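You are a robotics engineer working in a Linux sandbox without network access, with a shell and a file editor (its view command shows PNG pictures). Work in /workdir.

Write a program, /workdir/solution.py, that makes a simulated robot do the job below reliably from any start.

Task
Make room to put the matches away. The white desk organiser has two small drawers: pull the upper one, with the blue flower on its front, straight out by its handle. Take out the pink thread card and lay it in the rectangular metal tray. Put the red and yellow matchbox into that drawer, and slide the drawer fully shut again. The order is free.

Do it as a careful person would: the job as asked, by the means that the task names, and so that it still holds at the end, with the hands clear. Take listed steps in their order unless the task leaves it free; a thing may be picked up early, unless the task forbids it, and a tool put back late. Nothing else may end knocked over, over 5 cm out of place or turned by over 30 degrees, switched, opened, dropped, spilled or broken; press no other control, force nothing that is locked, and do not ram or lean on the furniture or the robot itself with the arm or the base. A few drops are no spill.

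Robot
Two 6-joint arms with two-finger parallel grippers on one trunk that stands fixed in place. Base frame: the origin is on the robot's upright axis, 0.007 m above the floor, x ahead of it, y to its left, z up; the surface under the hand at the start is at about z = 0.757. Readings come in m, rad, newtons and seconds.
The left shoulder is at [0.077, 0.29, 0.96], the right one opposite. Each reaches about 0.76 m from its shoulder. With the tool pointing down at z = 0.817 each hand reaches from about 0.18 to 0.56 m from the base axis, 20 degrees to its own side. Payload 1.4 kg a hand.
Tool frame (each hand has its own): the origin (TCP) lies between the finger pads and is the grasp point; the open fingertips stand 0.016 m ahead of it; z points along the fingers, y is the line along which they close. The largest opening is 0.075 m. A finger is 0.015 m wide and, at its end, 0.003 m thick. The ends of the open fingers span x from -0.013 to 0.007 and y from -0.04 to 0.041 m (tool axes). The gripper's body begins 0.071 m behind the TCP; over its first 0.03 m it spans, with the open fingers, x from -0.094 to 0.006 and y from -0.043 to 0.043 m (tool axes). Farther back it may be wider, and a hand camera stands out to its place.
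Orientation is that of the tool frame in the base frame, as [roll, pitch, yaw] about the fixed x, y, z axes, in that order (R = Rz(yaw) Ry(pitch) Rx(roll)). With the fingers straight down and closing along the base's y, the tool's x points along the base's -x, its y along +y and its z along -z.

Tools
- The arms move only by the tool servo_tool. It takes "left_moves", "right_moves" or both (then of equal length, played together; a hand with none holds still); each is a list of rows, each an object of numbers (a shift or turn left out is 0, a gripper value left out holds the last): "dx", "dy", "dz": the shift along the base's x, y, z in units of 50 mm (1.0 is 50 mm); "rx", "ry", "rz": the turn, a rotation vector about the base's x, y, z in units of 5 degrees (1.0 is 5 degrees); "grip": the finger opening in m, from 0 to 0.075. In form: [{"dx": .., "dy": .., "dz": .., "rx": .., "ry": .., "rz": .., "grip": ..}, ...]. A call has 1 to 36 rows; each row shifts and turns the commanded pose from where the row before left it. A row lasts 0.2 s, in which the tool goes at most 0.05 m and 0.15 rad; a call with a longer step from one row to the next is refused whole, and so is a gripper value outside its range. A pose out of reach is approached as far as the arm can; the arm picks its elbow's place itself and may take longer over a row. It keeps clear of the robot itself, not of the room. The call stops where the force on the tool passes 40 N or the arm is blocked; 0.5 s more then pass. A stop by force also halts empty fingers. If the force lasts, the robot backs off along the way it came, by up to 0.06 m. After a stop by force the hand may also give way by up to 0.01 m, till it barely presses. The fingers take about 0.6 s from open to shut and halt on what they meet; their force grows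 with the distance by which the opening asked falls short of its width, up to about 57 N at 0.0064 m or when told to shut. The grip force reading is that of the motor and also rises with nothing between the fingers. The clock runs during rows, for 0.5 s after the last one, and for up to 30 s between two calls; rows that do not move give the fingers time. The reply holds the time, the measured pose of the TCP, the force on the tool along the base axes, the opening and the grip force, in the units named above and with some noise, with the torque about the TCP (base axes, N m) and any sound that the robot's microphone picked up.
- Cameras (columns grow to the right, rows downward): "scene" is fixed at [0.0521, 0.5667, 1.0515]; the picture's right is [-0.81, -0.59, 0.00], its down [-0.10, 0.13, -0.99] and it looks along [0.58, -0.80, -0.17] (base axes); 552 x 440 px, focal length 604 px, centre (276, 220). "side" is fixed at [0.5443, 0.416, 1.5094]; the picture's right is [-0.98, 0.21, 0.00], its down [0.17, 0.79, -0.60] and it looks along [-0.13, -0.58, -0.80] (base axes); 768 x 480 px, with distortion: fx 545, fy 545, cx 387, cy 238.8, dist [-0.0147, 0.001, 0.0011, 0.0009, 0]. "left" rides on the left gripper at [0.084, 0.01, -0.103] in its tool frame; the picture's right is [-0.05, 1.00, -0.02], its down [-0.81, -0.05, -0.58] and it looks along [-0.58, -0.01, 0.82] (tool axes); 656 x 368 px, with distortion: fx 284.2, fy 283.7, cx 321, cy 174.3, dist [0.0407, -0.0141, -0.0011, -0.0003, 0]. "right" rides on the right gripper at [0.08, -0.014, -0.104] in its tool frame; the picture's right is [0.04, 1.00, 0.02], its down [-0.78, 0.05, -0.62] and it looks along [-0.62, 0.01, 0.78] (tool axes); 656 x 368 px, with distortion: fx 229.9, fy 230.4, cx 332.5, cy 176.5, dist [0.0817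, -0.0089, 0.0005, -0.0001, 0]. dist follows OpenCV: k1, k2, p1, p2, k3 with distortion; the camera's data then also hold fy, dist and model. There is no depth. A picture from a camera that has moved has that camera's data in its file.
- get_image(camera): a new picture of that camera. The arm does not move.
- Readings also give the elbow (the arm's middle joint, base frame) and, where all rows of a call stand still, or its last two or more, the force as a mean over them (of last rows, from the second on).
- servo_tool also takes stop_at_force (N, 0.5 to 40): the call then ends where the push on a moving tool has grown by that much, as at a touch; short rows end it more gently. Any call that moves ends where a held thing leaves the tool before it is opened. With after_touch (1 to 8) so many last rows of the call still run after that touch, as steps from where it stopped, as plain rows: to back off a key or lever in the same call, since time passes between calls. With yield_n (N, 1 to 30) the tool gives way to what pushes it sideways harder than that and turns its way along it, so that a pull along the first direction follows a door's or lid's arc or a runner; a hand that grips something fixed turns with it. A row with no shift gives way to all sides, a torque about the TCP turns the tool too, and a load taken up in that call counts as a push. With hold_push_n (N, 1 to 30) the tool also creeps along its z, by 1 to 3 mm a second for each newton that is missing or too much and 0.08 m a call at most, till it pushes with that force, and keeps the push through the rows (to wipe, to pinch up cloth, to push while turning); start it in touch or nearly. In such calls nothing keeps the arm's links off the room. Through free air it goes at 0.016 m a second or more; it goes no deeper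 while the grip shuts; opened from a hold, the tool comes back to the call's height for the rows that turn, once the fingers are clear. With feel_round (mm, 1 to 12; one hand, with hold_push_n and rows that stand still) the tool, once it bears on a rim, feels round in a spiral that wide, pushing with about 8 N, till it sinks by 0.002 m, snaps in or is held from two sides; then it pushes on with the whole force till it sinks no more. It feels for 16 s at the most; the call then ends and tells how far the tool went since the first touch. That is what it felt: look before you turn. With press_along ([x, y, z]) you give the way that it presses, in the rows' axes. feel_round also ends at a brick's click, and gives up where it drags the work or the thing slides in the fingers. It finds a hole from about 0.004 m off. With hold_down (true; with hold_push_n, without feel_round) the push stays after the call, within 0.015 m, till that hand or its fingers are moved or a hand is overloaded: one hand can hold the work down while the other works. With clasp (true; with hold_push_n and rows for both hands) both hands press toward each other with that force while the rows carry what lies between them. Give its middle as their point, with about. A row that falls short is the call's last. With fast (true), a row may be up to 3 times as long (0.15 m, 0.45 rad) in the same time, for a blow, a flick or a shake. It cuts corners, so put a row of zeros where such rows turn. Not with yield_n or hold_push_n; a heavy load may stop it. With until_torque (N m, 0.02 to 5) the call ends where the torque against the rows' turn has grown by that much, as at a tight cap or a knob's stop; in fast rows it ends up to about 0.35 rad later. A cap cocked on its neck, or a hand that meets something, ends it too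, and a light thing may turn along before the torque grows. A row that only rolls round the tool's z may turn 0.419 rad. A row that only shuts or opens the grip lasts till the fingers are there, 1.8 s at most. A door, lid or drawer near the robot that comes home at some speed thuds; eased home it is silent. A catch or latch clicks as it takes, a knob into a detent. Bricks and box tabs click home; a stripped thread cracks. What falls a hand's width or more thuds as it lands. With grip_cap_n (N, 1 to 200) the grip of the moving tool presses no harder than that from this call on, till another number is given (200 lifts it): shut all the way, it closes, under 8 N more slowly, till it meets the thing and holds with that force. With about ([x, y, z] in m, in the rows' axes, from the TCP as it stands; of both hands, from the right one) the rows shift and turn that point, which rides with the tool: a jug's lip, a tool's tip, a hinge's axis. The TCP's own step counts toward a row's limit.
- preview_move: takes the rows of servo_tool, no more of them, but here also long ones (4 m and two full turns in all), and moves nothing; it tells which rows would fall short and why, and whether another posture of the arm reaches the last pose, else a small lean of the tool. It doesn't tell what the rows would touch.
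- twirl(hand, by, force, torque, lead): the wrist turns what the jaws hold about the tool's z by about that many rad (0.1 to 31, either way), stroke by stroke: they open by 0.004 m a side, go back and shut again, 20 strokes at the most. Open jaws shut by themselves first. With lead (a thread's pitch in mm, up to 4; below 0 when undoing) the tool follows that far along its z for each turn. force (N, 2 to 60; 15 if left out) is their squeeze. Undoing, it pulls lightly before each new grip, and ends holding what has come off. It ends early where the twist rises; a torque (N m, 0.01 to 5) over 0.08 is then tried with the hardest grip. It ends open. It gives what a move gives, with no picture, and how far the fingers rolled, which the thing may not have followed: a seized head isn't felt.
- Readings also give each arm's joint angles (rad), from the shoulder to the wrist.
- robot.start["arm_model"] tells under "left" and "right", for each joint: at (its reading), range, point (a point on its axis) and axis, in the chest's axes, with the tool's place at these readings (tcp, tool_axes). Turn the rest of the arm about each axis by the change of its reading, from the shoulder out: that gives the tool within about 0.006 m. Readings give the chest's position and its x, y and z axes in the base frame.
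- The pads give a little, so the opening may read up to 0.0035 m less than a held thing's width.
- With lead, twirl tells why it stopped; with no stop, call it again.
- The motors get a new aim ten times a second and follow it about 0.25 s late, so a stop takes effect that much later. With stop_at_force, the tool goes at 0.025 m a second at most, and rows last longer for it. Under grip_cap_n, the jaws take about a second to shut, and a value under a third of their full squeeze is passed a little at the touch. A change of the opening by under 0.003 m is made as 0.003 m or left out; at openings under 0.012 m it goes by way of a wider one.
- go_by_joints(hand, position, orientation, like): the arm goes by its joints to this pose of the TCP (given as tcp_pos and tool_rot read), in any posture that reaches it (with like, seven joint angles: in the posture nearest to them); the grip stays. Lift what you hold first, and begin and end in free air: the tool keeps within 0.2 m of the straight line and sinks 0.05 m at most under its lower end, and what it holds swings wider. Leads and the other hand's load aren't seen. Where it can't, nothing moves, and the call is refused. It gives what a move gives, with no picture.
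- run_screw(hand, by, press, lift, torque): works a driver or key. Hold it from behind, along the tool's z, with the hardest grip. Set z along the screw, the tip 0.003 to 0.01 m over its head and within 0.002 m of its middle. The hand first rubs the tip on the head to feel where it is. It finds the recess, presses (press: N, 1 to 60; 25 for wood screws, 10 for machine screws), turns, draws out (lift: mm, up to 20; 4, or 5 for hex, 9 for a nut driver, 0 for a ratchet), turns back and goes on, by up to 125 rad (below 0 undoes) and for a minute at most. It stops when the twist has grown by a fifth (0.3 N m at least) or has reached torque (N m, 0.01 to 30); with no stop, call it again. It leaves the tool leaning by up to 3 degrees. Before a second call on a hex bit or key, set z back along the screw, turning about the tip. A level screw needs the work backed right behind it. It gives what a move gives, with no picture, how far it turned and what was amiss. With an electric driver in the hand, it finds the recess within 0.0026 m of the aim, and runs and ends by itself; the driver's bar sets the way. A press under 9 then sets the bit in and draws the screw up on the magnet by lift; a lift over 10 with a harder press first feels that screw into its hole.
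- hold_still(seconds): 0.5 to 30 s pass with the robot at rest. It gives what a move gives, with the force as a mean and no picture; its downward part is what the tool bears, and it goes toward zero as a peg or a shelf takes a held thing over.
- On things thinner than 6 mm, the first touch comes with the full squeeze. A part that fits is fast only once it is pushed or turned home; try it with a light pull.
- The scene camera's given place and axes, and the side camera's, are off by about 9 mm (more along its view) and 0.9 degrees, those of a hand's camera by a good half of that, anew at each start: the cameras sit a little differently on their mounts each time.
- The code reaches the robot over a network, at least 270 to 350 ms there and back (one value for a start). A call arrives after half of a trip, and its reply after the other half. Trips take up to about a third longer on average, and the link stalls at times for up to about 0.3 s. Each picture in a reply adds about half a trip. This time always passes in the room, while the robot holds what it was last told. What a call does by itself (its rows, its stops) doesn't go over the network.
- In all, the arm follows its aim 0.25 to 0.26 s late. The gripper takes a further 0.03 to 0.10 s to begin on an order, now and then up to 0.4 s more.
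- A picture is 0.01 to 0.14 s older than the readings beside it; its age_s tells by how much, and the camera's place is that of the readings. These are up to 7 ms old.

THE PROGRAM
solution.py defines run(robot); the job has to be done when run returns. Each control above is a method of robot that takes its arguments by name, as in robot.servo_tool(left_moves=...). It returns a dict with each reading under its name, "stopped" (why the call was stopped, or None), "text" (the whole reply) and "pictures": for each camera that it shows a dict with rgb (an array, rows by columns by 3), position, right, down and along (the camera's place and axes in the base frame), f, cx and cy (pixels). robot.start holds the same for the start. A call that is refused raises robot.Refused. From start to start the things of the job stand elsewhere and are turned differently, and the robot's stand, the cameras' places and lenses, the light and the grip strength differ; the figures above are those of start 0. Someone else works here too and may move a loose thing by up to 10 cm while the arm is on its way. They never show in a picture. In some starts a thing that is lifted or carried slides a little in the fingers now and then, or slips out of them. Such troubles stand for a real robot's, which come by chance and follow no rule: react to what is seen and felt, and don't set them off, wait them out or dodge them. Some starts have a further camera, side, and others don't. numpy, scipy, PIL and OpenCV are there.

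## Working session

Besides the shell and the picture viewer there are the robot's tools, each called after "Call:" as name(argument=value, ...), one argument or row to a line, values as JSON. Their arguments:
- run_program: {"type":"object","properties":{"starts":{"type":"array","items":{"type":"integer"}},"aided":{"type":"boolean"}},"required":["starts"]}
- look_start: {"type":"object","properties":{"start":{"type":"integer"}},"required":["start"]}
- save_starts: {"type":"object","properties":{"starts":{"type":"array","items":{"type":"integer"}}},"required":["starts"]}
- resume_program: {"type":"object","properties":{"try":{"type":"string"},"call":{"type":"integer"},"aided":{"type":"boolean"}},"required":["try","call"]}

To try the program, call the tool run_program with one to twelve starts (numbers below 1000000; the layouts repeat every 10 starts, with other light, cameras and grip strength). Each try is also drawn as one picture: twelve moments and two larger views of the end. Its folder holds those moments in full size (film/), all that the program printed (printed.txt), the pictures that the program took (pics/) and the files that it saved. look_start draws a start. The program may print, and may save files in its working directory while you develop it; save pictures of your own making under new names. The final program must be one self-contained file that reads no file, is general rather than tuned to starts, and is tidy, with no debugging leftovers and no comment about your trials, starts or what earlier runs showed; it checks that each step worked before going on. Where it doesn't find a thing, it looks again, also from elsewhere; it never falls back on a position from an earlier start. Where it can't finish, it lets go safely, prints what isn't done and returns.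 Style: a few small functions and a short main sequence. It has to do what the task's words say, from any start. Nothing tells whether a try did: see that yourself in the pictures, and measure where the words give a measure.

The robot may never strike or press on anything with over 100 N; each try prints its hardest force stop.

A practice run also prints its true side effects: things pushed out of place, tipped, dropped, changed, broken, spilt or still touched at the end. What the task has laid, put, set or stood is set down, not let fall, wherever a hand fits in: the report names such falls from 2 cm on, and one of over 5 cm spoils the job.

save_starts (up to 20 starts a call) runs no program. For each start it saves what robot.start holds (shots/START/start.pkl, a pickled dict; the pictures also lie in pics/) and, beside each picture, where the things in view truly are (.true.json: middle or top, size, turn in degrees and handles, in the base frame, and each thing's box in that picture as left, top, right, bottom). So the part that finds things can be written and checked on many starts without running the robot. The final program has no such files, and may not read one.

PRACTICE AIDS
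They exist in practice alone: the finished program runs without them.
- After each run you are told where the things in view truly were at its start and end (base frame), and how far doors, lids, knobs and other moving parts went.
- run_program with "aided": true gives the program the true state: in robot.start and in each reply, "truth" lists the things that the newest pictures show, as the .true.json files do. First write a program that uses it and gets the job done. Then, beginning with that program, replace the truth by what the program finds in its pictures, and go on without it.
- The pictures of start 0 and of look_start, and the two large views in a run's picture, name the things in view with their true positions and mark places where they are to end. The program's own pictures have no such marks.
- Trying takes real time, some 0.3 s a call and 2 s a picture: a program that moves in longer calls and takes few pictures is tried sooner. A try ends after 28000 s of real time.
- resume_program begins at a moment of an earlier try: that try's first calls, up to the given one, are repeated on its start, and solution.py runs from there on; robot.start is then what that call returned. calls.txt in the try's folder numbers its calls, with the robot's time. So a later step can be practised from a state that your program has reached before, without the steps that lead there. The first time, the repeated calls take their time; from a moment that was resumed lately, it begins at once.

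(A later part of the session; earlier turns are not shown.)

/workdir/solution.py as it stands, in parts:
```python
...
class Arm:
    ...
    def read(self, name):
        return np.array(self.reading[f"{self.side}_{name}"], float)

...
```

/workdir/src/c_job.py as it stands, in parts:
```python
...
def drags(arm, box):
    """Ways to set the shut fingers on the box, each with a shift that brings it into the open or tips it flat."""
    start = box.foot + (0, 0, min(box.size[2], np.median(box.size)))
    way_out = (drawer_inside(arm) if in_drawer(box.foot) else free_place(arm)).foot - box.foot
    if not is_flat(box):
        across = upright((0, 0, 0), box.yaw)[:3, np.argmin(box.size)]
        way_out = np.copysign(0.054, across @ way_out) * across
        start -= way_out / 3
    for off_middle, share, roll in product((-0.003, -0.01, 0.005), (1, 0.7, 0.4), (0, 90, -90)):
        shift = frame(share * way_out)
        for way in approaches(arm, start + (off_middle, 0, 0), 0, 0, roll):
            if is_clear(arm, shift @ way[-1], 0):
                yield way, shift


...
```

```bash
cd /workdir && cat src/a_core.py
```

```text
"""Swap the thread card in the organiser's upper drawer for the matchbox.

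The left hand works the drawer and carries the things; the right one holds the loose organiser down
while the drawer slides. Each arm is guided by its own camera, calibrated on the organiser's edges.
Lengths are in metres and angles in degrees. Poses are 4 x 4 matrices in the organiser's frame:
its origin is at the foot of the drawers' front, x points into it, y to the left and z up.
"""
from collections import namedtuple
from contextlib import suppress
from itertools import product

import cv2
import numpy as np
from numpy.linalg import inv, norm
from scipy import ndimage
from scipy.optimize import least_squares
from scipy.spatial.transform import Rotation

FINGERTIPS = np.array([[0.0055, -0.0395, 0.015], [0.0055, 0.0395, 0.015]])  # tool frame, fully open
FINGER = np.array([((5.5, 0, 15), (7, 0, -66)), ((5.5, 3, 15), (6, 11, -23)), ((6, 11, -23), (7, 29, -62)),
                   ((-7, 3, 15), (-92, 6, -62)), ((7, 29, -66), (-92, 20, -64))]) / 1000  # its edges, when shut
WIDE_OPEN = 0.075
ROUGH_TABLE_HEIGHT = 0.76


class Failure(Exception):
    """A step of the job could not be done."""


class Covered(Failure):
    """A thing can't be seen or got at where it lies."""


class OutOfReach(Failure):
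    """A place is too far for this arm."""


# ---------------------------------------------------------------- geometry

def frame(position=(0, 0, 0), rotvec=(0, 0, 0)):
    pose = np.eye(4)
    pose[:3, :3] = cv2.Rodrigues(np.array(rotvec, float))[0]
    pose[:3, 3] = position
    return pose


def upright(position, yaw):
    return frame(position, (0, 0, np.radians(yaw)))


def hand_pose(position, yaw, tilt, roll=0):
    """Fingers tilted from straight down toward the heading yaw, then rolled about themselves."""
    return upright(position, yaw) @ frame(rotvec=(0, np.radians(180 - tilt), 0)) @ upright((0, 0, 0), roll)


def raised(pose, height):
    return frame((0, 0, height)) @ pose


def apply(pose, points):
    return np.asarray(points, float) @ pose[:3, :3].T + pose[:3, 3]


def between(a, b):
    """The shift and the rotation vector (base axes) that lead from pose a to pose b."""
    return np.r_[b[:3, 3] - a[:3, 3], Rotation.from_matrix(b[:3, :3] @ a[:3, :3].T).as_rotvec()]


def displaced(pose, step):
    moved = frame(rotvec=step[3:]) @ pose
    moved[:3, 3] = pose[:3, 3] + step[:3]
    return moved


def in_steps(way, speed):
    """A shift and turn, cut into the equal steps that rows of 0.2 s make at that speed."""
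    count = int(max(norm(way[:3]) / (0.2 * speed), norm(way[3:]) / 0.12)) + 1
    return [way / count] * count


def as_row(step):
    return dict(zip(("dx", "dy", "dz", "rx", "ry", "rz"), np.r_[step[:3] / 0.05, np.degrees(step[3:]) / 5].tolist()))


def heading(vector):
    return np.degrees(np.arctan2(vector[1], vector[0]))


def fingers(grip):
    """Points on the edges of either finger at that opening, in the tool frame."""
    points = np.linspace(FINGER[:, 0], FINGER[:, 1], 24).reshape(-1, 3) + [0, grip / 2, 0]
    return [points, points * [1, -1, 1]]


def edges(*lines, spacing=0.005):
    """Points along line segments given in millimetres, each with its direction (n x 2 x 3)."""
    points = []
    for a, b in np.array(lines, float) / 1000:
        count = max(3, int(norm(b - a) / spacing))
        points += [(a + (k + 0.5) / count * (b - a), (b - a) / norm(b - a)) for k in range(count)]
    return np.array(points)


# ---------------------------------------------------------------- the arm

class Desk:
    """What has been seen: how the organiser has slid, how far its drawer stands out, where things lie."""

    def __init__(self):
        self.slid, self.opening, self.boxes = np.eye(4), 0.0, {}


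class Arm:
    """One arm. Its poses count from the organiser and allow for the joints' offsets."""
    JOINTS = [0, 1, 3, 4, 5, 6]
    STIFFNESS = np.array([80, 80, 80, 14, 14, 14])  # N m / rad
    MOST_GIVE = 0.19  # a tool much farther than this from its aim counts as blocked

    def __init__(self, robot, side, desk):
        self.robot, self.side, self.desk, self.reading = robot, side, desk, robot.start
        model, chest = robot.start["arm_model"][side], robot.start["chest position"]
        self.home, self.limits, self.axes, points = (
            np.array(model[key], float)[self.JOINTS] for key in ("at", "range", "axis", "point"))
        self.points = points + chest
        self.home_tool = frame(np.add(model["tcp"], chest),
                               Rotation.from_matrix(np.transpose(model["tool_axes"])).as_rotvec())
        self.offsets = np.zeros(6)
        self.mount_error = np.eye(4)
        self.anchor = frame((0, 0, ROUGH_TABLE_HEIGHT))  # where this arm first sees the organiser (base frame)
        self.aim, self.grip, self.load = self.read_pose(), WIDE_OPEN, None

    @property
    def origin(self):
        return self.anchor @ self.desk.slid

    def read(self, name):
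        return np.array(self.reading[f"{self.side}_{name}"], float)

    def read_pose(self):
        return frame(self.read("tcp_pos"), Rotation.from_euler("xyz", self.read("tool_rot")).as_rotvec())

    def joints(self):
        return self.read("joint angles")[self.JOINTS]

    def forward(self, joints):
        pose = np.eye(4)
        for point, axis, turn in zip(self.points, self.axes, joints - self.home):
            pose = pose @ frame(point, axis * turn) @ frame(-point)
        return pose @ self.home_tool

    def corrected(self, read_pose, joints):
        return inv(self.origin) @ read_pose @ inv(self.forward(joints)) @ self.forward(joints + self.offsets)

    def pose(self):
        return self.corrected(self.read_pose(), self.joints())

    def solve(self, pose, margin=0.0):
        """The joint readings that bring the tool nearest to pose, and by how much they miss it."""
        low, high = self.limits[:, 0] + margin, self.limits[:, 1] - margin
        pose = self.origin @ pose
        fit = least_squares(lambda q: between(self.forward(q + self.offsets), pose) * [1, 1, 1, 0.2, 0.2, 0.2],
                            np.clip(self.joints(), low + 1e-3, high - 1e-3), bounds=(low, high), xtol=1e-4)
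        return fit.x, norm(fit.fun)

    def reaches(self, *poses):
        return all(self.solve(pose, margin=0.06)[1] < 0.0005 for pose in poses)

    def legs(self, poses):
        """The shifts and turns that lead the commanded pose through these poses."""
        aims = [self.aim]
        for pose in poses:
            joints = self.solve(pose)[0]
            aims.append(self.origin @ pose @ inv(self.forward(joints + self.offsets)) @ self.forward(joints))
        return [between(a, b) for a, b in zip(aims, aims[1:])]

    def can_go(self, *poses):
        preview = self.robot.preview_move(**{f"{self.side}_moves": [as_row(leg) for leg in self.legs(poses)]})
        return "fall short" not in preview["text"]

    def send(self, steps, grip=None, **options):
        """Shift the commanded pose row by row; tell whether all rows were played."""
        rows = [as_row(step) for step in steps]
        if grip is not None:
            self.grip = rows[0]["grip"] = float(np.clip(grip, 0, WIDE_OPEN))
        for first in range(0, len(rows), 36):
            self.reading = self.robot.servo_tool(**{f"{self.side}_moves": rows[first:first + 36]}, **options)
            if self.reading["stopped"] or "out of reach" in self.reading["text"]:
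                self.aim = self.read_pose()
                return False
        for step in steps:
            self.aim = displaced(self.aim, step)
        return True

    def move(self, *poses, speed=0.15, **options):
        """Go through the poses along straight lines."""
        return self.send([step for leg in self.legs(poses) for step in in_steps(leg, speed)], **options)

    def left_to_go(self, pose):
        return between(self.origin @ self.pose(), self.origin @ pose)

    def ease(self, *poses, speed=0.04, most_lag=0.016):
        """Creep through the poses by what is left to go, which works off the lag of the joints."""
        return all(self.send(in_steps(self.left_to_go(pose), speed)) and norm(self.left_to_go(pose)[:3]) < most_lag
                   for pose in poses)

    def press_down(self, force):
        """Bear on what the tool touches, by aiming as far past it as the soft joints will give."""
        joints = self.joints()
        here = self.forward(joints)
        levers = np.array([between(here, self.forward(joints + step))[2] for step in 1e-4 * np.eye(6)]) / 1e-4
        way = between(self.aim, self.forward(joints - force * levers / self.STIFFNESS))
        return self.send([way * min(1, self.MOST_GIVE / norm(way[:3])) / 12] * 12)

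    def set_grip(self, grip, **options):
        self.send([np.zeros(6)] * 2, grip, **options)

    def holding(self):
        return self.grip == 0 and self.read("grip_width") > 0.008 and self.read("grip_force") > 2.5

    def bearing(self, point):
        return heading(point - apply(inv(self.origin), self.points[0]))

    def look(self):
        return View(self, self.robot.get_image(camera=self.side)["pictures"][self.side])


# ---------------------------------------------------------------- pictures

class View:
    """A picture from the hand's camera, with the arm's readings at that moment."""

    def __init__(self, arm, picture):
        self.arm, self.read_pose, self.joints = arm, arm.read_pose(), arm.joints()
        self.grip = arm.read("grip_width")
        self.rgb = cv2.GaussianBlur(np.asarray(picture["rgb"], np.float32), (0, 0), 0.7)
        self.lens = np.array([[picture["f"], 0, picture["cx"]],
                              [0, picture.get("fy", picture["f"]), picture["cy"]], [0, 0, 1]])
        self.distortion = np.array(picture.get("dist", np.zeros(5)), float)
        axes = Rotation.from_matrix(np.transpose([picture["right"], picture["down"], picture["along"]]))
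        self.mount = inv(self.read_pose) @ frame(picture["position"], axes.as_rotvec())
        self.place_camera()

    def place_camera(self):
        self.tool = self.arm.corrected(self.read_pose, self.joints)
        self.camera = self.tool @ self.mount @ self.arm.mount_error

    def project(self, pose, points):
        """The pixels at which points, given in the frame pose, appear."""
        x, y, z = np.moveaxis(apply(inv(self.camera) @ pose, points), -1, 0)
        x, y = np.clip(x / np.maximum(z, 1e-3), -2, 2), np.clip(y / np.maximum(z, 1e-3), -1.5, 1.5)
        k1, k2, p1, p2, k3 = self.distortion
        r = np.minimum(x * x + y * y, 2.2)  # the lens model holds only within the picture
        gain = 1 + r * (k1 + r * (k2 + r * k3))
        bent = np.stack([x * gain + 2 * p1 * x * y + p2 * (r + 2 * x * x),
                         y * gain + p1 * (r + 2 * y * y) + 2 * p2 * x * y], -1)
        return bent * np.diag(self.lens)[:2] + self.lens[:2, 2]

    def on_level(self, pixels, height):
        """Where the rays through these pixels meet the level plane at that height (n x 3)."""
        flat = cv2.undistortPoints(np.array(pixels, float).reshape(-1, 1, 2), self.lens, self.distortion)[:, 0]
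        rays = np.c_[flat, np.ones(len(flat))] @ self.camera[:3, :3].T
        return self.camera[:3, 3] + rays * (height - self.camera[2, 3]) / np.minimum(rays[:, 2:], -1e-3)

    def unhidden(self):
        """The pixels that show the room: not the fingers, the gripper or the picture's margin."""
        mask = np.pad(np.ones(np.subtract(self.rgb.shape[:2], 2), np.uint8), 1)
        gripper = list(product((0.008, -0.03), (-0.07, 0.07), (-0.064, -0.11)))
        for corners in (*fingers(self.grip), gripper):
            cv2.fillConvexPoly(mask, cv2.convexHull(self.project(self.tool, corners).astype(np.int32)), 0)
        return cv2.erode(mask, np.ones((7, 7), np.uint8)) > 0

    def tints(self):
        """Redness, blueness and brightness (all logarithmic), each less that of the pink table."""
        red, green, blue = np.moveaxis(np.log(self.rgb + 4), -1, 0)
        tints = np.array([red - green, blue - green, red])
        table = (abs(tints[0] - 0.42) < 0.25) & (abs(tints[1] - 0.1) < 0.25) & (red > np.log(80))
        return tints - np.median(tints[:, table], axis=1)[:, None, None]

    def blue_patches(self):
        """How much bluer each pixel is than its surroundings."""
        red, green, blue = np.moveaxis(np.log(cv2.GaussianBlur(self.rgb, (0, 0), 0.7) + 8), -1, 0)
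        bluer = cv2.morphologyEx(blue - red, cv2.MORPH_TOPHAT, np.ones((61, 61), np.uint8))
        return bluer * (blue - green > np.median(blue - green) + 0.08) * (blue > np.log(60))

    def thin_lines(self):
        """How much each pixel is part of a thin dark line, and of a thin bright one."""
        grey, window = self.rgb.mean(2), np.ones((7, 7), np.uint8)
        closed, opened = (cv2.morphologyEx(grey, op, window) for op in (cv2.MORPH_CLOSE, cv2.MORPH_OPEN))
        return (closed - grey) / (closed + 20), (grey - opened) / (grey + 20)


def sample(image, pixels):
    return ndimage.map_coordinates(image, [pixels[..., 1], pixels[..., 0]], order=1)


def blobs(mask, least):
    """The connected patches of a mask that have at least that many pixels, largest first."""
    count, labels, stats, _ = cv2.connectedComponentsWithStats(mask.astype(np.uint8))
    return [labels == k for k in sorted(range(1, count), key=lambda k: -stats[k, 4]) if stats[k, 4] >= least]


def match_edges(view, pose, model, strength, reach):
    """For each point of the model's edges, the strongest line within reach pixels across it."""
    points = model[:, 0]
    pixels = view.project(pose, points)
    along = view.project(pose, points + 1e-3 * model[:, 1]) - pixels
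    across = along[:, ::-1] * [1, -1] / (norm(along, axis=1, keepdims=True) + 1e-9)
    shifts = np.arange(-reach, reach + 0.01, 0.25)
    profile = ndimage.gaussian_filter1d(sample(strength, pixels[:, None] + shifts[:, None] * across[:, None]), 3)
    peak = (profile * np.exp(-0.15 * (shifts / reach) ** 2)).argmax(1)
    found = (profile.max(1) > 1) & (peak > 0) & (peak < len(shifts) - 1)
    return points[found], (pixels + shifts[peak, None] * across)[found], across[found]


def edge_errors(view, pose, matches):
    points, pixels, across = matches
    return ((view.project(pose, points) - pixels) * across).sum(1)


def fit_edges(view, pose, layers, reaches, firmness=(20, 20, 20, 5, 5, 5)):
    """Move the pose till the edges of each (model, strength) layer lie on the picture's lines."""
    for reach in reaches:
        matches = [np.vstack(part) for part in zip(*(match_edges(view, pose, *layer, reach) for layer in layers))]
        fit = least_squares(lambda x: np.r_[edge_errors(view, pose @ frame(x[:3], x[3:]), matches), x * firmness],
                            np.zeros(6), loss="cauchy", f_scale=reach / 5, x_scale=[0.01] * 3 + [0.05] * 3)
        pose = pose @ frame(fit.x[:3], fit.x[3:])
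    share = (abs(edge_errors(view, pose, matches)) < 0.7).sum() / sum(len(model) for model, _ in layers)
    return share, pose, matches


def find_fingertips(views):
    """The pixels of both fingertips: the ends of what stays dark in all the views."""
    brightest, tips = np.max([view.rgb.max(2) for view in views], 0), []
    ahead, aside = np.mgrid[-40:40:0.25, -40:40:0.25]
    for tip in FINGERTIPS:
        end, root = views[0].project(views[0].tool, [tip, tip - [0.01, 0, 0.026]])
        way = (end - root) / norm(end - root)
        pixels = end + ahead[..., None] * way + aside[..., None] * way[::-1] * [1, -1]
        patch = sample(brightest, pixels)
        dark, light = np.percentile(patch, [3, 70])
        labels = ndimage.label(patch < dark + 0.4 * (light - dark))[0]
        finger = labels == np.bincount(labels[0], minlength=2)[1:].argmax() + 1
        tips.append(pixels[finger & (ahead > ahead[finger].max() - 1.5)].mean(0))
    return np.array(tips)


# ---------------------------------------------------------------- the organiser

GAPS = edges(((0, 61.5, 4), (0, 61.5, 85)), ((0, -61.5, 4), (0, -61.5, 85)),
             *(((0, 60, z), (0, -60, z)) for z in (2.5, 43.3, 86)))
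RIMS = edges(((0.6, 62, 117.7), (0.6, -62, 117.7)), ((1.5, -68, 40.6), (1.5, -228, 40.6)),
             ((60, -80, 61.8), (60, -226, 61.8)), ((3.4, -232, 43.7), (116, -232, 82.2)),
             *(((5, y, 118), (115, y, 118)) for y in (-63.7, 63.7)),
             *(((6, y, 39.4), (50, y, 39.4)) for y in (-112.2, -164.6)), spacing=0.008)
FLOWER = np.array([0, 0.0095, 0.063])
HANDLE_HEIGHT, DRAWER_FLOOR, DRAWER_WIDTH, DRAWER_TRAVEL = 0.082, 0.0515, 0.116, 0.085


def blue_spots(view):
    mask = cv2.morphologyEx(np.uint8(view.blue_patches() > 0.3), cv2.MORPH_CLOSE, np.ones((5, 5), np.uint8))
    return [np.argwhere(blob).mean(0)[::-1] for blob in blobs(mask, 25)[:12]]


def spot_organiser(view, expected=None):
    """Fit the organiser's edges round each blue spot; give the best (pose, matches), or None."""
    dark, bright = view.thin_lines()
    layers = [(GAPS, dark / 0.08), (RIMS, bright / 0.05)]
    blurred = [(model, cv2.GaussianBlur(np.minimum(strength, 3), (0, 0), 1.5)) for model, strength in layers]
    eye, best = view.camera[:3, 3], (0.55, None, None)
    for spot in blue_spots(view):
        ray = view.on_level(spot, FLOWER[2])[0] - eye
        yaws, scales = (-20, -10, 0, 10, 20), np.geomspace(0.72, 1.4, 28)
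        if expected is not None:
            toward = apply(expected, FLOWER) - eye
            ray *= norm(toward) / norm(ray)
            yaws, scales = [heading(expected[:, 0])], np.geomspace(0.88, 1.14, 14)
            if norm(ray - toward) > 0.25 * norm(toward):
                continue
        guesses = [frame(eye + scale * ray, np.radians(roll) * ray / norm(ray)) @ upright((0, 0, 0), yaw)
                   @ frame(-FLOWER) for scale, yaw, roll in product(scales, yaws, range(-8, 9, 2))]
        guesses.sort(key=lambda pose: -sum(sample(strength, view.project(pose, model[:, 0])).sum()
                                           for model, strength in blurred))
        for guess in guesses[:4]:
            fit = fit_edges(view, guess, layers, (5, 4, 3, 2, 2))
            if fit[0] > best[0] and fit[1][2, 2] > 0.975 and abs(fit[1][2, 3]) < 0.07:
                best = fit
    return best if best[1] is not None else None


def calibrate(arm, sightings, tips, organiser):
    """Find the joint offsets, camera mount and upright organiser that explain all sightings."""
    spread = np.r_[[0.004] * 3, [0.04] * 3, [0.006] * 3, [0.008] * 3]

    def errors(x):
        arm.offsets, arm.mount_error = x[:6], frame(x[6:9], x[9:12])
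        parts = [0.5 * x[:12] / spread]
        for view, matches in sightings:
            view.place_camera()
            parts.append(0.3 * edge_errors(view, upright(x[12:15], x[15]), matches))
        return np.concatenate(parts + [(view.project(view.tool, FINGERTIPS) - tips).ravel()])

    start = np.r_[np.zeros(12), organiser[:3, 3], heading(organiser[:, 0])]
    x = least_squares(errors, start, loss="soft_l1", x_scale=np.r_[spread, 0.01, 0.01, 0.01, 1]).x
    errors(x)
    return upright(x[12:15], x[15])


def track_organiser(view):
    """Where the organiser stands if it has slid a little, judged by its rims alone; or None."""
    bright = view.thin_lines()[1] / 0.05 * view.unhidden()
    blurred = cv2.GaussianBlur(np.minimum(bright, 3), (0, 0), 1.5)
    shifts = np.arange(-0.021, 0.022, 0.003)
    guess = max((upright((x, y, 0), yaw) for x, y, yaw in product(shifts, shifts, np.arange(-7.5, 8, 1.5))),
                key=lambda pose: sample(blurred, view.project(pose, RIMS[:, 0])).sum())
    share, pose, _ = fit_edges(view, guess, [(RIMS, bright)], (4, 3, 2, 2), (20, 20, 1000, 300, 300, 5))
    return pose if share > 0.5 else None


def drawer_opening(view, organiser):
    """How far the upper drawer stands out, by the lower edge of its flower; or None."""
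    openings, angles = np.arange(-0.006, DRAWER_TRAVEL + 0.008, 0.0005), np.radians(np.arange(185, 360, 5))
    centres = FLOWER - openings[:, None, None] * [1, 0, 0]
    spokes = np.c_[0 * angles, np.cos(angles), np.sin(angles)]
    blue = view.blue_patches()
    inner, outer = (sum(sample(blue, view.project(organiser, centres + radius * spokes)).mean(1) for radius in radii)
                    for radii in ((0.007, 0.0085, 0.010), (0.0115, 0.013, 0.0145)))
    return openings[(inner - outer).argmax()] if (inner - outer).max() > 0.45 else None


def follow_organiser(view):
    """Bring its place and its drawer's opening up to date; tell whether the view shows both."""
    desk, pose = view.arm.desk, track_organiser(view)
    if pose is None:
        return False
    opening = drawer_opening(view, pose)
    desk.slid = desk.slid @ upright((*pose[:2, 3], 0), heading(pose[:, 0]))
    if opening is not None:
        desk.opening = np.clip(opening, 0, DRAWER_TRAVEL)
    view.place_camera()
    return opening is not None
```

```bash
cd /workdir && cat src/b_things.py; cat src/z_dev.py; cat t14.py; cat mk.sh res.py m9.py brief.sh
```

```text
# ---------------------------------------------------------------- the loose things

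Thing = namedtuple("Thing", "name size masks")
Box = namedtuple("Box", "foot yaw size")


def card_masks(red, blue, light):
    """Its deep pink, judged strictly and loosely; but not the label within the matchbox's yellow border."""
    label = cv2.morphologyEx(np.uint8(blue < -0.6), cv2.MORPH_CLOSE, np.ones((61, 61), np.uint8)) > 0
    pink = (red < 1) & (blue > -0.15) & (blue < 0.15 + 0.7 * red) & ~label
    return [("whole", pink & (red > least)) for least in (0.25, 0.15, 0)]


def matchbox_masks(red, blue, light):
    """Its yellow top alone, and the whole box with its dark brown sides; each strictly and loosely."""
    dark = (light < -0.7) & (red > -0.3)
    return ([("top", blue < most) for most in (-0.85, -0.5)]
            + [("whole", (blue < 2.6 * most) | (dark & (blue < most))) for most in (-0.17, -0.1)])


CARD = Thing("thread card", (0.030, 0.045, 0.012), card_masks)
MATCHBOX = Thing("matchbox", (0.050, 0.035, 0.020), matchbox_masks)
TRAY = Thing("tray", (0.190, 0.130, 0.016), None)
TRAY_FLOOR = 0.004


def in_drawer(point):
    return point[2] >= DRAWER_FLOOR


def is_flat(box):
    return box.size[2] == min(box.size)


def drawer_mouth(view):
    """The pixels that look into the open drawer."""
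    corners = view.project(np.eye(4), list(product((-0.077, 0), (-0.057, 0.057), (0.086,))))
    return cv2.fillConvexPoly(np.zeros(view.rgb.shape[:2], np.uint8), cv2.convexHull(np.int32(corners)), 1) > 0


def outlines(mask, visible):
    """The hull of each solid patch, and which of its corners are its own and not where it is cut off."""
    mask = cv2.morphologyEx(cv2.medianBlur(np.uint8(mask & visible), 3), cv2.MORPH_CLOSE, np.ones((5, 5)))
    inner = ndimage.binary_erosion(visible, iterations=3)
    for blob in blobs(mask, 80)[:15]:
        hull = cv2.convexHull(cv2.findNonZero(np.uint8(blob)))[:, 0]
        yield hull, inner[hull[:, 1], hull[:, 0]]


def fit_box(view, hull, own, size, floor, part):
    """Stand a box on that floor so that it (or just its top) fills the hull; give misfit and box."""
    yaws, angles, rounding = np.arange(0, 180, 2), np.radians(np.arange(0, 360, 4)), 0.006
    ways = np.c_[np.cos(angles), np.sin(angles)]
    levels = [floor + size[2]] + [floor] * (part == "whole")
    reaches = np.array([view.on_level(hull, level)[:, :2] @ ways.T for level in levels])
    shown = own[reaches[0].argmax(0)]
    if shown.mean() < (0.4 if floor else 0.7):
        return np.inf, None
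    ways, turns = ways[shown], angles[shown] - np.radians(yaws)[:, None]
    widths = (size[0] - rounding) * abs(np.cos(turns)) + (size[1] - rounding) * abs(np.sin(turns)) + rounding
    middles = reaches.max(1).min(0)[shown] - widths / 2
    centres = middles @ np.linalg.pinv(ways).T
    errors = middles - centres @ ways.T
    misfits = (errors.std(1) + 0.4 * abs(errors.mean(1))) / shown.mean() ** 2
    best = misfits.argmin()
    return misfits[best], Box(np.r_[centres[best], floor], yaws[best], size)


def is_likely(view, foot):
    """Whether a thing can lie there, near enough to be told from others."""
    return -0.08 < foot[0] < 0.02 if in_drawer(foot) else foot[0] < 0 and norm(foot - view.camera[:3, 3]) < 0.45


def spot_small_thing(view, thing):
    """The patch that best has the thing's colours and shape, on the table or in the drawer; or None."""
    unhidden, mouth = view.unhidden(), drawer_mouth(view)
    least, best = 0.0022, None
    for part, mask in thing.masks(*view.tints()):
        for floor, visible in ((0, unhidden & ~mouth), (DRAWER_FLOOR, unhidden & mouth)):
            for (hull, own), side in product(outlines(mask, visible), range(3 if part == "whole" else 1)):
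                misfit, box = fit_box(view, hull, own, np.roll(thing.size, side), floor, part)
                misfit = misfit * (0.4 if floor else 1) + 0.0007 * bool(side)
                if misfit < least and is_likely(view, box.foot):
                    least, best = misfit, box
    view.least = least
    return best


def spot_tray(view):
    """Match a grey rectangle in a pink surround against the table as seen from above; or None."""
    redness, unhidden, cell = view.tints()[0], view.unhidden(), 0.004
    x, y = np.mgrid[-0.5:0.03:cell, -0.65:0.15:cell]
    pixels = view.project(np.eye(4), np.stack([x, y, np.full_like(x, TRAY.size[2])], -1))
    grey, pink = (sample(np.float32(unhidden & (abs(redness - tint) < 0.17)), pixels) for tint in (-0.4, 0))
    most, best = 0.52, None
    for yaw in range(0, 180, 4):
        offsets = np.moveaxis(np.mgrid[-34:35, -34:35], 0, -1) * cell @ upright((0, 0, 0), yaw)[:2, :2]
        outside = (abs(offsets) - np.divide(TRAY.size[:2], 2)).max(-1)
        inner, ring = (cv2.filter2D(image, -1, part / part.sum(), borderType=cv2.BORDER_CONSTANT) for image, part in
                       ((grey - 2 * pink, outside < 0), (pink - grey, abs(outside - 0.014) < 0.008)))
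        score = np.minimum(inner, ring + 0.2)
        peak = np.unravel_index(score.argmax(), score.shape)
        if score[peak] > most:
            most, best = score[peak], Box(np.array([x[peak], y[peak], TRAY_FLOOR]), yaw, TRAY.size)
    return best


def spot(view, thing):
    return spot_tray(view) if thing is TRAY else spot_small_thing(view, thing)


def beyond_rim(box, points):
    """How far each point lies outside the box's outline; less than 0 within it."""
    return (abs(apply(inv(upright(box.foot, box.yaw)), points)) - np.divide(box.size, 2))[:, :2].max(1)


def lies_in(box, place):
    """Whether the box lies flat on the floor of that place, within its rim."""
    corners = apply(upright(box.foot, box.yaw), np.array(list(product((-0.5, 0.5), (-0.5, 0.5), (0,)))) * box.size)
    return is_flat(box) and in_drawer(box.foot) == in_drawer(place.foot) and beyond_rim(place, corners).max() < 0.003


# ================= dev harness
import pickle, traceback, sys as _sys
np.set_printoptions(precision=4,suppress=True,linewidth=200)
LOG=[]; TR={}; STATE={}
def say(*a):
    with open('say.txt','a') as f: print(*a,file=f)
def _mm(a,b):
    e=between(a,b); return np.r_[e[:3]*1000,np.degrees(e[3:])].round(1)
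def _v(a,k=1000): return '('+' '.join('%.0f'%(x*k) for x in a)+')'
def _where():
    f=_sys._getframe(2); names=[]
    while f and f.f_code.co_name!='run':
        if not f.f_code.co_name.startswith(('_','<')) and f.f_code.co_name not in ('send','look','move','travel'): names.append(f.f_code.co_name)
        f=f.f_back
    return '/'.join(names[::-1][-2:])
class _Rec:
    def __init__(s,robot):
        s.robot=robot; s.start=robot.start; s.Refused=robot.Refused; s.note('start',robot.start)
    def note(s,tag,r):
        r=dict(r); LOG.append((tag,r))
        for side in ('left','right'):
            a=STATE.get(side)
            if a is not None: r['calib'+side]=(a.offsets.copy(),a.mount_error.copy()); r['origin'+side]=a.origin.copy()
        for t in r.get('truth',[]):
            if 'centre' in t: TR[t['name']]=t
    def __getattr__(s,name):
        def _call(**kw):
            r=getattr(s.robot,name)(**kw); s.note(_where(),r)
            if name=='preview_move' and 'short' in r['text']: say(len(LOG)-1,'PREVIEW',r['text'][:110])
            return r
        return _call
_init,_send,_cal,_run,_spot,_so,_to,_do=Arm.__init__,Arm.send,calibrate,run,spot,spot_organiser,track_organiser,drawer_opening
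def _i(s,robot,side,o): _init(s,robot,side,o); STATE[side]=s
def _s(s,steps,*a,**kw):
    ok=_send(s,steps,*a,**kw); p=s.pose(); r=s.reading
    extra=[l for l in r['text'].split('\n') if any(w in l.lower() for w in ('sound','heard','reach','left the','slid'))]
    say(len(LOG)-1,s.side[0].upper(),LOG[-1][0],'t%.0f'%r['clock'],'tip',_v(apply(p,(.0055,0,.015))),'lag',_v(_mm(s.read_pose(),s.aim)[:3],1),'F',_v(s.read('wrist_force'),1),'g%.1f'%(1000*s.read('grip_width')),s.read('grip_force'),'' if ok else '!!',r['stopped'] or '',*extra)
    return ok
def _c(arm,S,*a):
    O=_cal(arm,S,*a); B=arm.origin@O
    say('CAL O',B[:3,3],round(heading(B[:,0]),1),'dq',np.degrees(arm.offsets).round(1),'mount',_mm(np.eye(4),arm.mount_error),[round(float(edge_errors(v,O,m).std()),2) for v,m in S])
    return O
def _true(name):
    name={'tray':'cooling tray','thread card':'pink thread card'}.get(name,name)
    if name not in TR or 'upper organiser drawer' not in TR: return ''
    d=TR['upper organiser drawer']; a=np.array(d['axis']); yaw=np.degrees(np.arcsin(-a[1]))
    O=upright(np.array(d['handles'][0])-a*(0.006+d['now'])-[0,0,0.082],yaw); t=TR[name]
    return 'true %s %.0f tilt %s'%(_v(apply(inv(O),t['centre'])),(t['yaw']-yaw+(90 if name[0]!='c' else 0))%180,t['tilt'])
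def spot(view,thing):
    b=_spot(view,thing); say(len(LOG)-1,'SPOT',thing.name,b and '%s %.0f h%.0f'%(_v(b.foot),b.yaw,b.size[2]*1000),'q%.2f'%(1000*getattr(view,'least',0)),_true(thing.name)); return b
def spot_organiser(*a,**k):
    f=_so(*a,**k); say(len(LOG)-1,'ORG',f and round(f[0],2)); return f
def track_organiser(v):
    p=_to(v); say(len(LOG)-1,'TRACK',None if p is None else _mm(np.eye(4),p)); return p
def drawer_opening(*a):
    o=_do(*a); say(len(LOG)-1,'OPENING',o and round(o*1000,1),TR.get('upper organiser drawer',{}).get('now','')); return o
_tv=travel
def travel(arm,pose,**k):
    ok=_tv(arm,pose,**k)
    if arm.holding() and _sys._getframe(1).f_code.co_name=='lay' and TR:
        arm.look(); say(len(LOG)-1,'HELD card',_true('thread card'),'box',_true('matchbox'))
    return ok
def _ease(self,*poses,speed=0.04,most_lag=Arm.ease.__kwdefaults__['most_lag']):
    for pose in poses:
        ok=_e0(self,pose,speed=speed,most_lag=most_lag); say(len(LOG)-1,'LEFT',_sys._getframe(1).f_code.co_name,_v(self.left_to_go(pose)[:3]),'' if ok else '!! lag')
        if not ok: return False
    return True
_e0=Arm.ease; Arm.ease=_ease
Arm.__init__,Arm.send,calibrate=_i,_s,_c
def run(robot):
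    try: _run(_Rec(robot))
    except Exception: say(traceback.format_exc()); print(traceback.format_exc()[-300:])
    finally: pickle.dump(LOG,open('log.pkl','wb'))
from off import *
lay_=pickle.load(open('lay.pkl','rb'))
Arm.can_go=lambda *a: True
def desc(p):
    t=np.degrees(np.arccos(-p[2,2])); y=heading(p[:,2]); r=heading((inv(hand_pose((0,0,0),y,t))@p)[:,0]); return t,y,r
for st in map(int,sys.argv[1:]):
  O,tr=lay_[st]; rb=types.SimpleNamespace(start=pickle.load(open(f'shots/{st}/start.pkl','rb'))); L=Arm(rb,'left',Desk()); L.anchor=O; L.desk.opening=.084
  for x in (18,15,12,9,6,3,0,-5,-15):
    o=f'{x:4d} '
    for y in (33,20,8,-8,-20,-33):
        b=Box(np.array([x/1000,y/1000,DRAWER_FLOOR]),12,CARD.size); t=time.time()
        w,_,g=next(grasps(L,b),(None,None,None))
        if w: s='t%.0f y%.0f g%.0f'%(*desc(w[0])[:2],g*1000)
        else:
            w,sh=next(drags(L,b),(None,None))
            s='D t%.0f r%.0f o%.0f s%.0f'%(desc(w[0])[0],desc(w[0])[2],apply(w[-1],(.0055,0,.015))[0]*1000-x,norm(sh[:3,3])*1000) if w else 'NONE'
        o+=s+' | '
    print(o)
cat src/[a-z]_*.py > solution.py; python3 -c "import ast;ast.parse(open('solution.py').read())"
"build a solution.py that restores the calibration of a try at a call and then runs test code"
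import sys,pickle,glob
d,k,code=sys.argv[1],int(sys.argv[2]),open(sys.argv[3]).read()
r=pickle.load(open(f'runs/{d}/log.pkl','rb'))[k+1][1]
src=''.join(open(f).read() for f in sorted(glob.glob('src/[a-y]_*.py')))
src+='\n\ndef run(robot):\n    organiser = Desk()\n    left, right = Arm(robot, "left", organiser), Arm(robot, "right", organiser)\n'
for s in ('left','right'):
    src+=f'    {s}.offsets,{s}.mount_error,{s}.anchor=map(np.array,{[r["calib"+s][0].tolist(),r["calib"+s][1].tolist(),r["origin"+s].tolist()]})\n'
src+=''.join('    '+l+'\n' for l in code.split('\n'))+open('src/z_dev.py').read()
open('solution.py','w').write(src)
organiser.opening=0.085
lay_card_in_tray(left,right)
print('done')
# short account of the tries of a run
for d in runs/$1_*; do echo "== $d"; grep -h "!!\|heard\|Traceback\|Error\|left the\|slid " $d/say.txt | cut -c1-230; grep -h "SPOT\|TRACK\|OPENING\|press_down\|pick/set_grip" $d/say.txt | python3 -c "
import sys,re
o=''
for l in sys.stdin:
    w=l.split()
    if w[1]=='TRACK': n=re.findall(r'-?\d+\.\d*',l); o+=' T('+(','.join('%.0f'%float(n[i]) for i in (0,1,5)) if n else 'None')+')'
    elif w[1]=='OPENING': o+='o'+w[2]
    elif w[1]=='SPOT':
        if w[2]=='tray': o+=' t'+('?' if 'None' in l else ''); continue
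        P=[list(map(int,m.split())) for m in re.findall(r'\(([-\d ]+)\)',l)]
        o+=' '+w[2][0].replace('t','c')+('?' if 'None' in l else '(%d,%d)'%tuple(P[0][:2])+('' if len(P)<2 or max(abs(P[0][0]-P[1][0]),abs(P[0][1]-P[1][1]))<7 else '!%d,%d'%(P[0][0]-P[1][0],P[0][1]-P[1][1])))
    elif 'drag/press' in l: o+=' DRAG'
    elif 'pick/set' in l: o+=' GRIP'+re.search(r' g([\d.]+)',l)[1]
print(o)"; done
```

```bash
cd /workdir && sed -i 's/product((-0.003, -0.01, 0.005), (1, 0.7, 0.4)/product((-0.003, -0.01, -0.012, -0.014, 0.005), (1, 0.7, 0.4)/' src/c_job.py && sh mk.sh && head -5 off.py && time python3 t14.py 8 3
```

```text
"offline helpers: rebuild Views from logs"
import pickle,glob,sys,types,time
import numpy as np, cv2
from mont import mont
np.set_printoptions(precision=4,suppress=True,linewidth=200)
  18 D t44 r90 o-12 s49 | D t44 r90 o-12 s45 | D t44 r90 o-12 s43 | D t44 r-90 o-12 s43 | D t44 r-90 o-12 s45 | D t44 r-90 o-12 s49 | 
  15 D t40 r90 o-10 s47 | D t40 r90 o-10 s43 | D t40 r90 o-10 s41 | D t40 r90 o-10 s41 | D t40 r-90 o-10 s43 | D t40 r-90 o-10 s47 | 
  12 D t40 r90 o-8 s45 | D t40 r90 o-8 s41 | D t40 r90 o-8 s39 | D t40 r90 o-8 s39 | D t40 r-90 o-8 s41 | D t40 r-90 o-8 s45 | 
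   9 D t36 r90 o-8 s62 | D t36 r90 o-8 s56 | D t36 r90 o-8 s53 | D t36 r90 o-8 s53 | D t36 r-90 o-8 s56 | D t36 r-90 o-8 s62 | 
   6 D t40 r90 o-1 s59 | D t40 r90 o-1 s53 | D t40 r90 o-1 s50 | D t40 r90 o-1 s50 | D t40 r-90 o-1 s53 | D t40 r-90 o-1 s59 | 
   3 D t36 r90 o-1 s57 | D t36 r90 o-1 s50 | D t36 r90 o-1 s47 | D t36 r90 o-1 s47 | D t36 r-90 o-1 s50 | D t36 r-90 o-1 s57 | 
   0 D t36 r90 o-1 s54 | D t36 r90 o-1 s47 | D t36 r90 o-1 s44 | D t36 r90 o-1 s44 | D t36 r-90 o-1 s47 | D t36 r-90 o-1 s54 | 
  -5 D t36 r90 o-1 s50 | D t36 r90 o-1 s43 | D t36 r90 o-1 s39 | D t36 r90 o-1 s39 | D t36 r-90 o-1 s43 | D t36 r-90 o-1 s50 | 
 -15 D t36 r90 o-1 s43 | D t36 r90 o-1 s34 | D t36 r90 o-1 s29 | D t36 r90 o-1 s29 | D t36 r-90 o-1 s34 | D t36 r-90 o-1 s43 | 
  18 D t44 r90 o-12 s49 | D t44 r90 o-12 s45 | D t44 r90 o-12 s43 | D t44 r-90 o-12 s43 | D t44 r-90 o-12 s45 | D t44 r-90 o-12 s49 | 
  15 D t40 r90 o-10 s47 | D t40 r90 o-10 s43 | D t40 r90 o-10 s41 | D t40 r90 o-10 s41 | D t40 r-90 o-10 s43 | D t40 r-90 o-10 s47 | 
  12 D t40 r90 o-8 s45 | D t40 r90 o-8 s41 | D t40 r90 o-8 s39 | D t40 r90 o-8 s39 | D t40 r-90 o-8 s41 | D t40 r-90 o-8 s45 | 
   9 D t36 r90 o-8 s62 | D t36 r90 o-8 s56 | D t36 r90 o-8 s53 | D t36 r90 o-8 s53 | D t36 r-90 o-8 s56 | D t36 r-90 o-8 s62 | 
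   6 D t40 r90 o-1 s59 | D t40 r90 o-1 s53 | D t40 r90 o-1 s50 | D t40 r90 o-1 s50 | D t40 r-90 o-1 s53 | D t40 r-90 o-1 s59 | 
   3 D t36 r90 o-1 s57 | D t36 r90 o-1 s50 | D t36 r90 o-1 s47 | D t36 r90 o-1 s47 | D t36 r-90 o-1 s50 | D t36 r-90 o-1 s57 | 
   0 D t36 r90 o-1 s54 | D t36 r90 o-1 s47 | D t36 r90 o-1 s44 | D t36 r90 o-1 s44 | D t36 r-90 o-1 s47 | D t36 r-90 o-1 s54 | 
  -5 D t36 r90 o-1 s50 | D t36 r90 o-1 s43 | D t36 r90 o-1 s39 | D t36 r90 o-1 s39 | D t36 r-90 o-1 s43 | D t36 r-90 o-1 s50 | 
 -15 D t36 r90 o-1 s43 | D t36 r90 o-1 s34 | D t36 r90 o-1 s29 | D t36 r90 o-1 s29 | D t36 r-90 o-1 s34 | D t36 r-90 o-1 s43 | 
real	0m13.530s
user	0m13.003s
sys	0m0.083s
```

```bash
cd /workdir && sed -n 50,75p runs/025_start38/calls.txt | cut -c1-160; grep -n "SPOT" runs/025_start38/say.txt | head -20
```

```text
50 99.9 s get_image
51 104.9 s servo_tool
52 110.1 s servo_tool
53 111.8 s servo_tool
54 113.3 s servo_tool
55 116.7 s servo_tool
56 121.0 s servo_tool
57 122.7 s servo_tool
58 126.8 s servo_tool
59 130.5 s servo_tool
60 130.9 s get_image
61 133.0 s servo_tool
62 136.6 s servo_tool
63 137.0 s get_image
64 140.1 s servo_tool
65 140.4 s get_image
66 146.7 s servo_tool
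67 148.3 s servo_tool
68 150.1 s servo_tool
69 153.3 s servo_tool
70 157.5 s servo_tool
71 159.0 s servo_tool
72 161.2 s servo_tool
73 163.5 s servo_tool
74 166.5 s servo_tool
75 170.8 s servo_tool
23:23 SPOT tray (-252 -282 4) 28 h16 q0.00 true (-247 -274 8) 26 tilt 0
25:25 SPOT tray (-244 -286 4) 24 h16 q0.00 true (-247 -274 8) 26 tilt 0
27:27 SPOT tray (-244 -282 4) 24 h16 q0.00 true (-247 -274 8) 26 tilt 0
29:29 SPOT matchbox (-191 -2 0) 20 h20 q0.48 true (-187 -0 10) 21 tilt 0
31:31 SPOT matchbox (-191 -1 0) 20 h20 q0.45 true (-187 -0 10) 21 tilt 0
71:60 SPOT tray (-240 -290 4) 28 h16 q0.00 true (-239 -278 8) 27 tilt 0
76:63 SPOT thread card (14 25 52) 178 h12 q0.90 true (13 24 58) 0 tilt 0
103:82 SPOT tray (-232 -298 4) 28 h16 q0.00 true (-233 -287 8) 29 tilt 0
108:85 SPOT thread card None q2.20 true (96 25 58) 0 tilt 0
110:87 SPOT thread card None q2.20 true (96 25 58) 0 tilt 0
112:89 SPOT thread card None q2.20 true (96 25 58) 0 tilt 0
116:91 SPOT thread card None q2.20 true (96 25 58) 0 tilt 0
118:93 SPOT thread card None q2.20 true (96 25 58) 0 tilt 0
120:95 SPOT thread card None q2.20 true (96 25 58) 0 tilt 0
122:97 SPOT thread card None q2.20 true (96 25 58) 0 tilt 0
124:99 SPOT thread card None q2.20 true (96 25 58) 0 tilt 0
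126:101 SPOT thread card None q2.20 true (96 25 58) 0 tilt 0
```

```bash
cd /workdir && python3 res.py 025_start38 58 m9.py && grep -n "^58 \|^59 " runs/025_start38/say.txt
```

```text
69:58 L  t127 tip (-78 -8 148) lag (-2 1 2) F (-0 2 -1) g0.0 8.5  
70:59 L find/look_at t130 tip (-272 -233 130) lag (-2 -3 -1) F (-3 5 -2) g0.0 9.0  
```

Call:
resume_program(
  try="025_start38",
  call=58,
  aided=true,
)

```text
start 38: the program ran to its end; ended at 207 s after 41 calls; force stops 0; side effects: none; picture: runs/026_start38/film.png
truly, at the start (base frame, m): upper organiser drawer middle [0.6, 0.236, 0.828], slid to 0.0 (shut 0.0, open 0.085); pink thread card middle [0.593, 0.229, 0.827], turned -74.0 degrees; candle tray top [0.323, -0.058, 0.773], turned -150.0 degrees; matchbox middle [0.363, 0.219, 0.779], turned -65.0 degrees; foil mould middle [0.356, 0.332, 0.772], turned -85.0 degrees; cooling tray middle [0.323, -0.058, 0.777], turned -150.0 degrees; foil mould middle [0.329, 0.384, 0.772], turned -136.0 degrees; foil mould middle [0.398, 0.386, 0.772], turned 169.0 degrees; foil mould middle [0.253, 0.382, 0.772], turned 24.0 degrees; foil mould middle [0.31, 0.455, 0.772], turned -60.0 degrees; tabbed wick middle [0.468, 0.385, 0.771], turned 159.0 degrees; foil mould middle [0.41, 0.451, 0.772], turned 24.0 degrees; tabbed wick middle [0.481, 0.384, 0.772], turned -3.0 degrees; tabbed wick middle [0.474, 0.394, 0.771], turned 46.0 degrees; tabbed wick middle [0.465, 0.423, 0.779], turned 1.0 degrees; foil mould middle [0.375, 0.489, 0.772], turned 60.0 degrees
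truly, at the end (base frame, m): upper organiser drawer middle [0.515, 0.229, 0.828], slid to 0.0839 (shut 0.0, open 0.085); pink thread card middle [0.333, -0.075, 0.779], turned -144.0 degrees; candle tray top [0.324, -0.061, 0.773], turned -150.0 degrees; matchbox middle [0.363, 0.219, 0.779], turned -65.0 degrees; upper organiser drawer top [0.52, 0.23, 0.819], turned -87.0 degrees; cooling tray middle [0.324, -0.061, 0.777], turned -150.0 degrees; sponge middle [0.328, -0.339, 0.786]; plastic wax scraper middle [0.419, -0.413, 0.776], turned 85.0 degrees; pink toadstool figurine middle [0.591, -0.063, 0.792], turned -77.0 degrees; crushed foil mould middle [0.466, -0.513, 0.776], turned -60.0 degrees; pink lip balm pot middle [0.595, 0.026, 0.792], turned -87.0 degrees; small ink pad middle [0.593, 0.056, 0.782], turned -87.0 degrees; paper clip box middle [0.59, 0.096, 0.783], turned -87.0 degrees; wax pellet tub middle [0.542, -0.381, 0.807], turned -85.0 degrees; foil mould middle [0.356, 0.332, 0.772], turned -85.0 degrees; clear card case middle [0.648, 0.101, 0.824], turned -81.0 degrees
truly, parts that move: upper organiser drawer slides from 0 (shut) to 85 (open) mm: 0 at the start, 0 to 83.9 on the way, 83.9 at the end; lower organiser drawer slides from 0 (shut) to 85 (open) mm: 0 at the start, 0 to 0 on the way, 0 at the end
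done
```

```bash
cd /workdir && sh brief.sh 026; cut -c1-150 runs/026_start38/say.txt | head -40
```

```text
== runs/026_start38
 t t T(1,0,-0)oNone c(14,25) DRAG T(0,0,0)oNone c(-30,14) c(-32,14) GRIP44.5 t c(-227,-309)!3,-15
1 L find/look_at t131 tip (-249 -35 126) lag (0 0 -1) F (4 -2 0) g0.0 9.0  
2 SPOT tray (-240 -286 4) 28 h16 q0.00 true (-239 -278 8) 27 tilt 0
3 L find/look_at t134 tip (-274 -238 131) lag (3 -2 -2) F (-1 2 -0) g0.0 8.2  
4 SPOT tray (-236 -286 4) 28 h16 q0.00 true (-239 -278 8) 27 tilt 0
5 L bring/set_grip t137 tip (-274 -238 131) lag (4 -2 -2) F (-2 3 -1) g74.7 0.1  
6 L find/look_at t140 tip (-88 2 181) lag (6 -2 -2) F (-8 0 -3) g74.7 0.2  
7 TRACK [ 0.6  0.4 -0.1 -0.3  0.2 -0.2]
7 OPENING None 0.0839
7 SPOT thread card (14 25 52) 0 h12 q0.61 true (13 24 58) 0 tilt 0
10 L pick/drag t148 tip (-45 27 125) lag (6 -2 -4) F (-6 1 0) g0.0 39.5  
11 L drag/ease t150 tip (-17 25 92) lag (6 -2 -2) F (-1 -0 2) g0.0 39.1  
11 LEFT drag (0 0 1) 
12 L drag/ease t152 tip (-5 25 77) lag (8 -2 -2) F (-5 0 1) g0.0 38.9  
12 LEFT drag (2 -0 0) 
13 L drag/ease t153 tip (8 24 68) lag (6 -1 -4) F (0 -1 -1) g0.0 39.1  
13 LEFT drag (-2 0 -3) 
14 L drag/press_down t156 tip (6 23 66) lag (-10 3 -15) F (-0 1 2) g0.0 39.3  
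15 L pick/drag t159 tip (-33 12 65) lag (-11 -2 -15) F (4 -0 0) g0.0 39.2  
16 L pick/drag t161 tip (-34 9 65) lag (-11 -4 -14) F (3 -0 1) g0.0 39.2  
17 L pick/drag t165 tip (-120 6 163) lag (1 2 -1) F (3 0 -0) g0.0 39.2  
18 L bring/set_grip t166 tip (-122 7 162) lag (3 1 -0) F (1 -0 -0) g74.4 0.0  
19 L find/look_at t171 tip (-89 -1 183) lag (7 2 -4) F (-8 -0 -5) g74.4 0.1  
20 TRACK [ 0.1  0.2 -0.6 -0.3  0.2  0.1]
20 OPENING None 0.0839
20 SPOT thread card (-30 14 52) 2 h12 q0.46 true (-28 13 58) 1 tilt 0
22 L bring/pick t176 tip (-35 14 112) lag (6 -0 -3) F (-6 -0 0) g60.5 0.1  
23 SPOT thread card (-32 14 52) 2 h12 q0.72 true (-28 13 58) 1 tilt 0
24 L pick/ease t178 tip (-25 13 87) lag (2 2 -8) F (-0 0 2) g60.5 0.1  
24 LEFT pick (-5 2 -5) 
25 L pick/ease t180 tip (-29 14 67) lag (2 2 -9) F (-0 -1 2) g60.5 0.1  
25 LEFT pick (-0 1 -2) 
26 L pick/ease t181 tip (-29 14 53) lag (1 2 -9) F (0 -1 2) g60.5 0.0  
26 LEFT pick (-1 0 0) 
27 L pick/set_grip t184 tip (-28 15 53) lag (0 2 -9) F (-4 1 2) g44.5 9.4  
28 L bring/pick t186 tip (-35 15 104) lag (5 -1 5) F (-1 0 -2) g44.5 9.8  
29 L find/look_at t190 tip (-269 -239 134) lag (2 -2 -4) F (-4 6 -1) g44.5 9.3  
30 SPOT tray (-236 -290 4) 28 h16 q0.00 true (-239 -277 8) 27 tilt 0
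32 L bring/lay t194 tip (-239 -293 59) lag (4 1 -8) F (0 -1 2) g44.5 9.7  
33 HELD card true (-237 -290 57) 124 tilt 9 box true (-185 -2 10) 22 tilt 0
34 L lay/ease t196 tip (-236 -292 34) lag (5 2 -8) F (-2 -1 4) g44.5 9.1  
```

```bash
cd /workdir && cat > final.sh <<'E'
cat src/[a-c]_*.py | grep -v "view.least = least" > solution.py; python3 -c "import ast;ast.parse(open('solution.py').read())"; wc -l solution.py; md5sum solution.py
E
sh final.sh; cp -r src old/src_026; python3 -m pyflakes solution.py 2>&1 | head; awk 'length>120' solution.py | head
```

```text
933 solution.py
e003e296abd428033674448f56627829  solution.py
python3.13: No module named pyflakes
```

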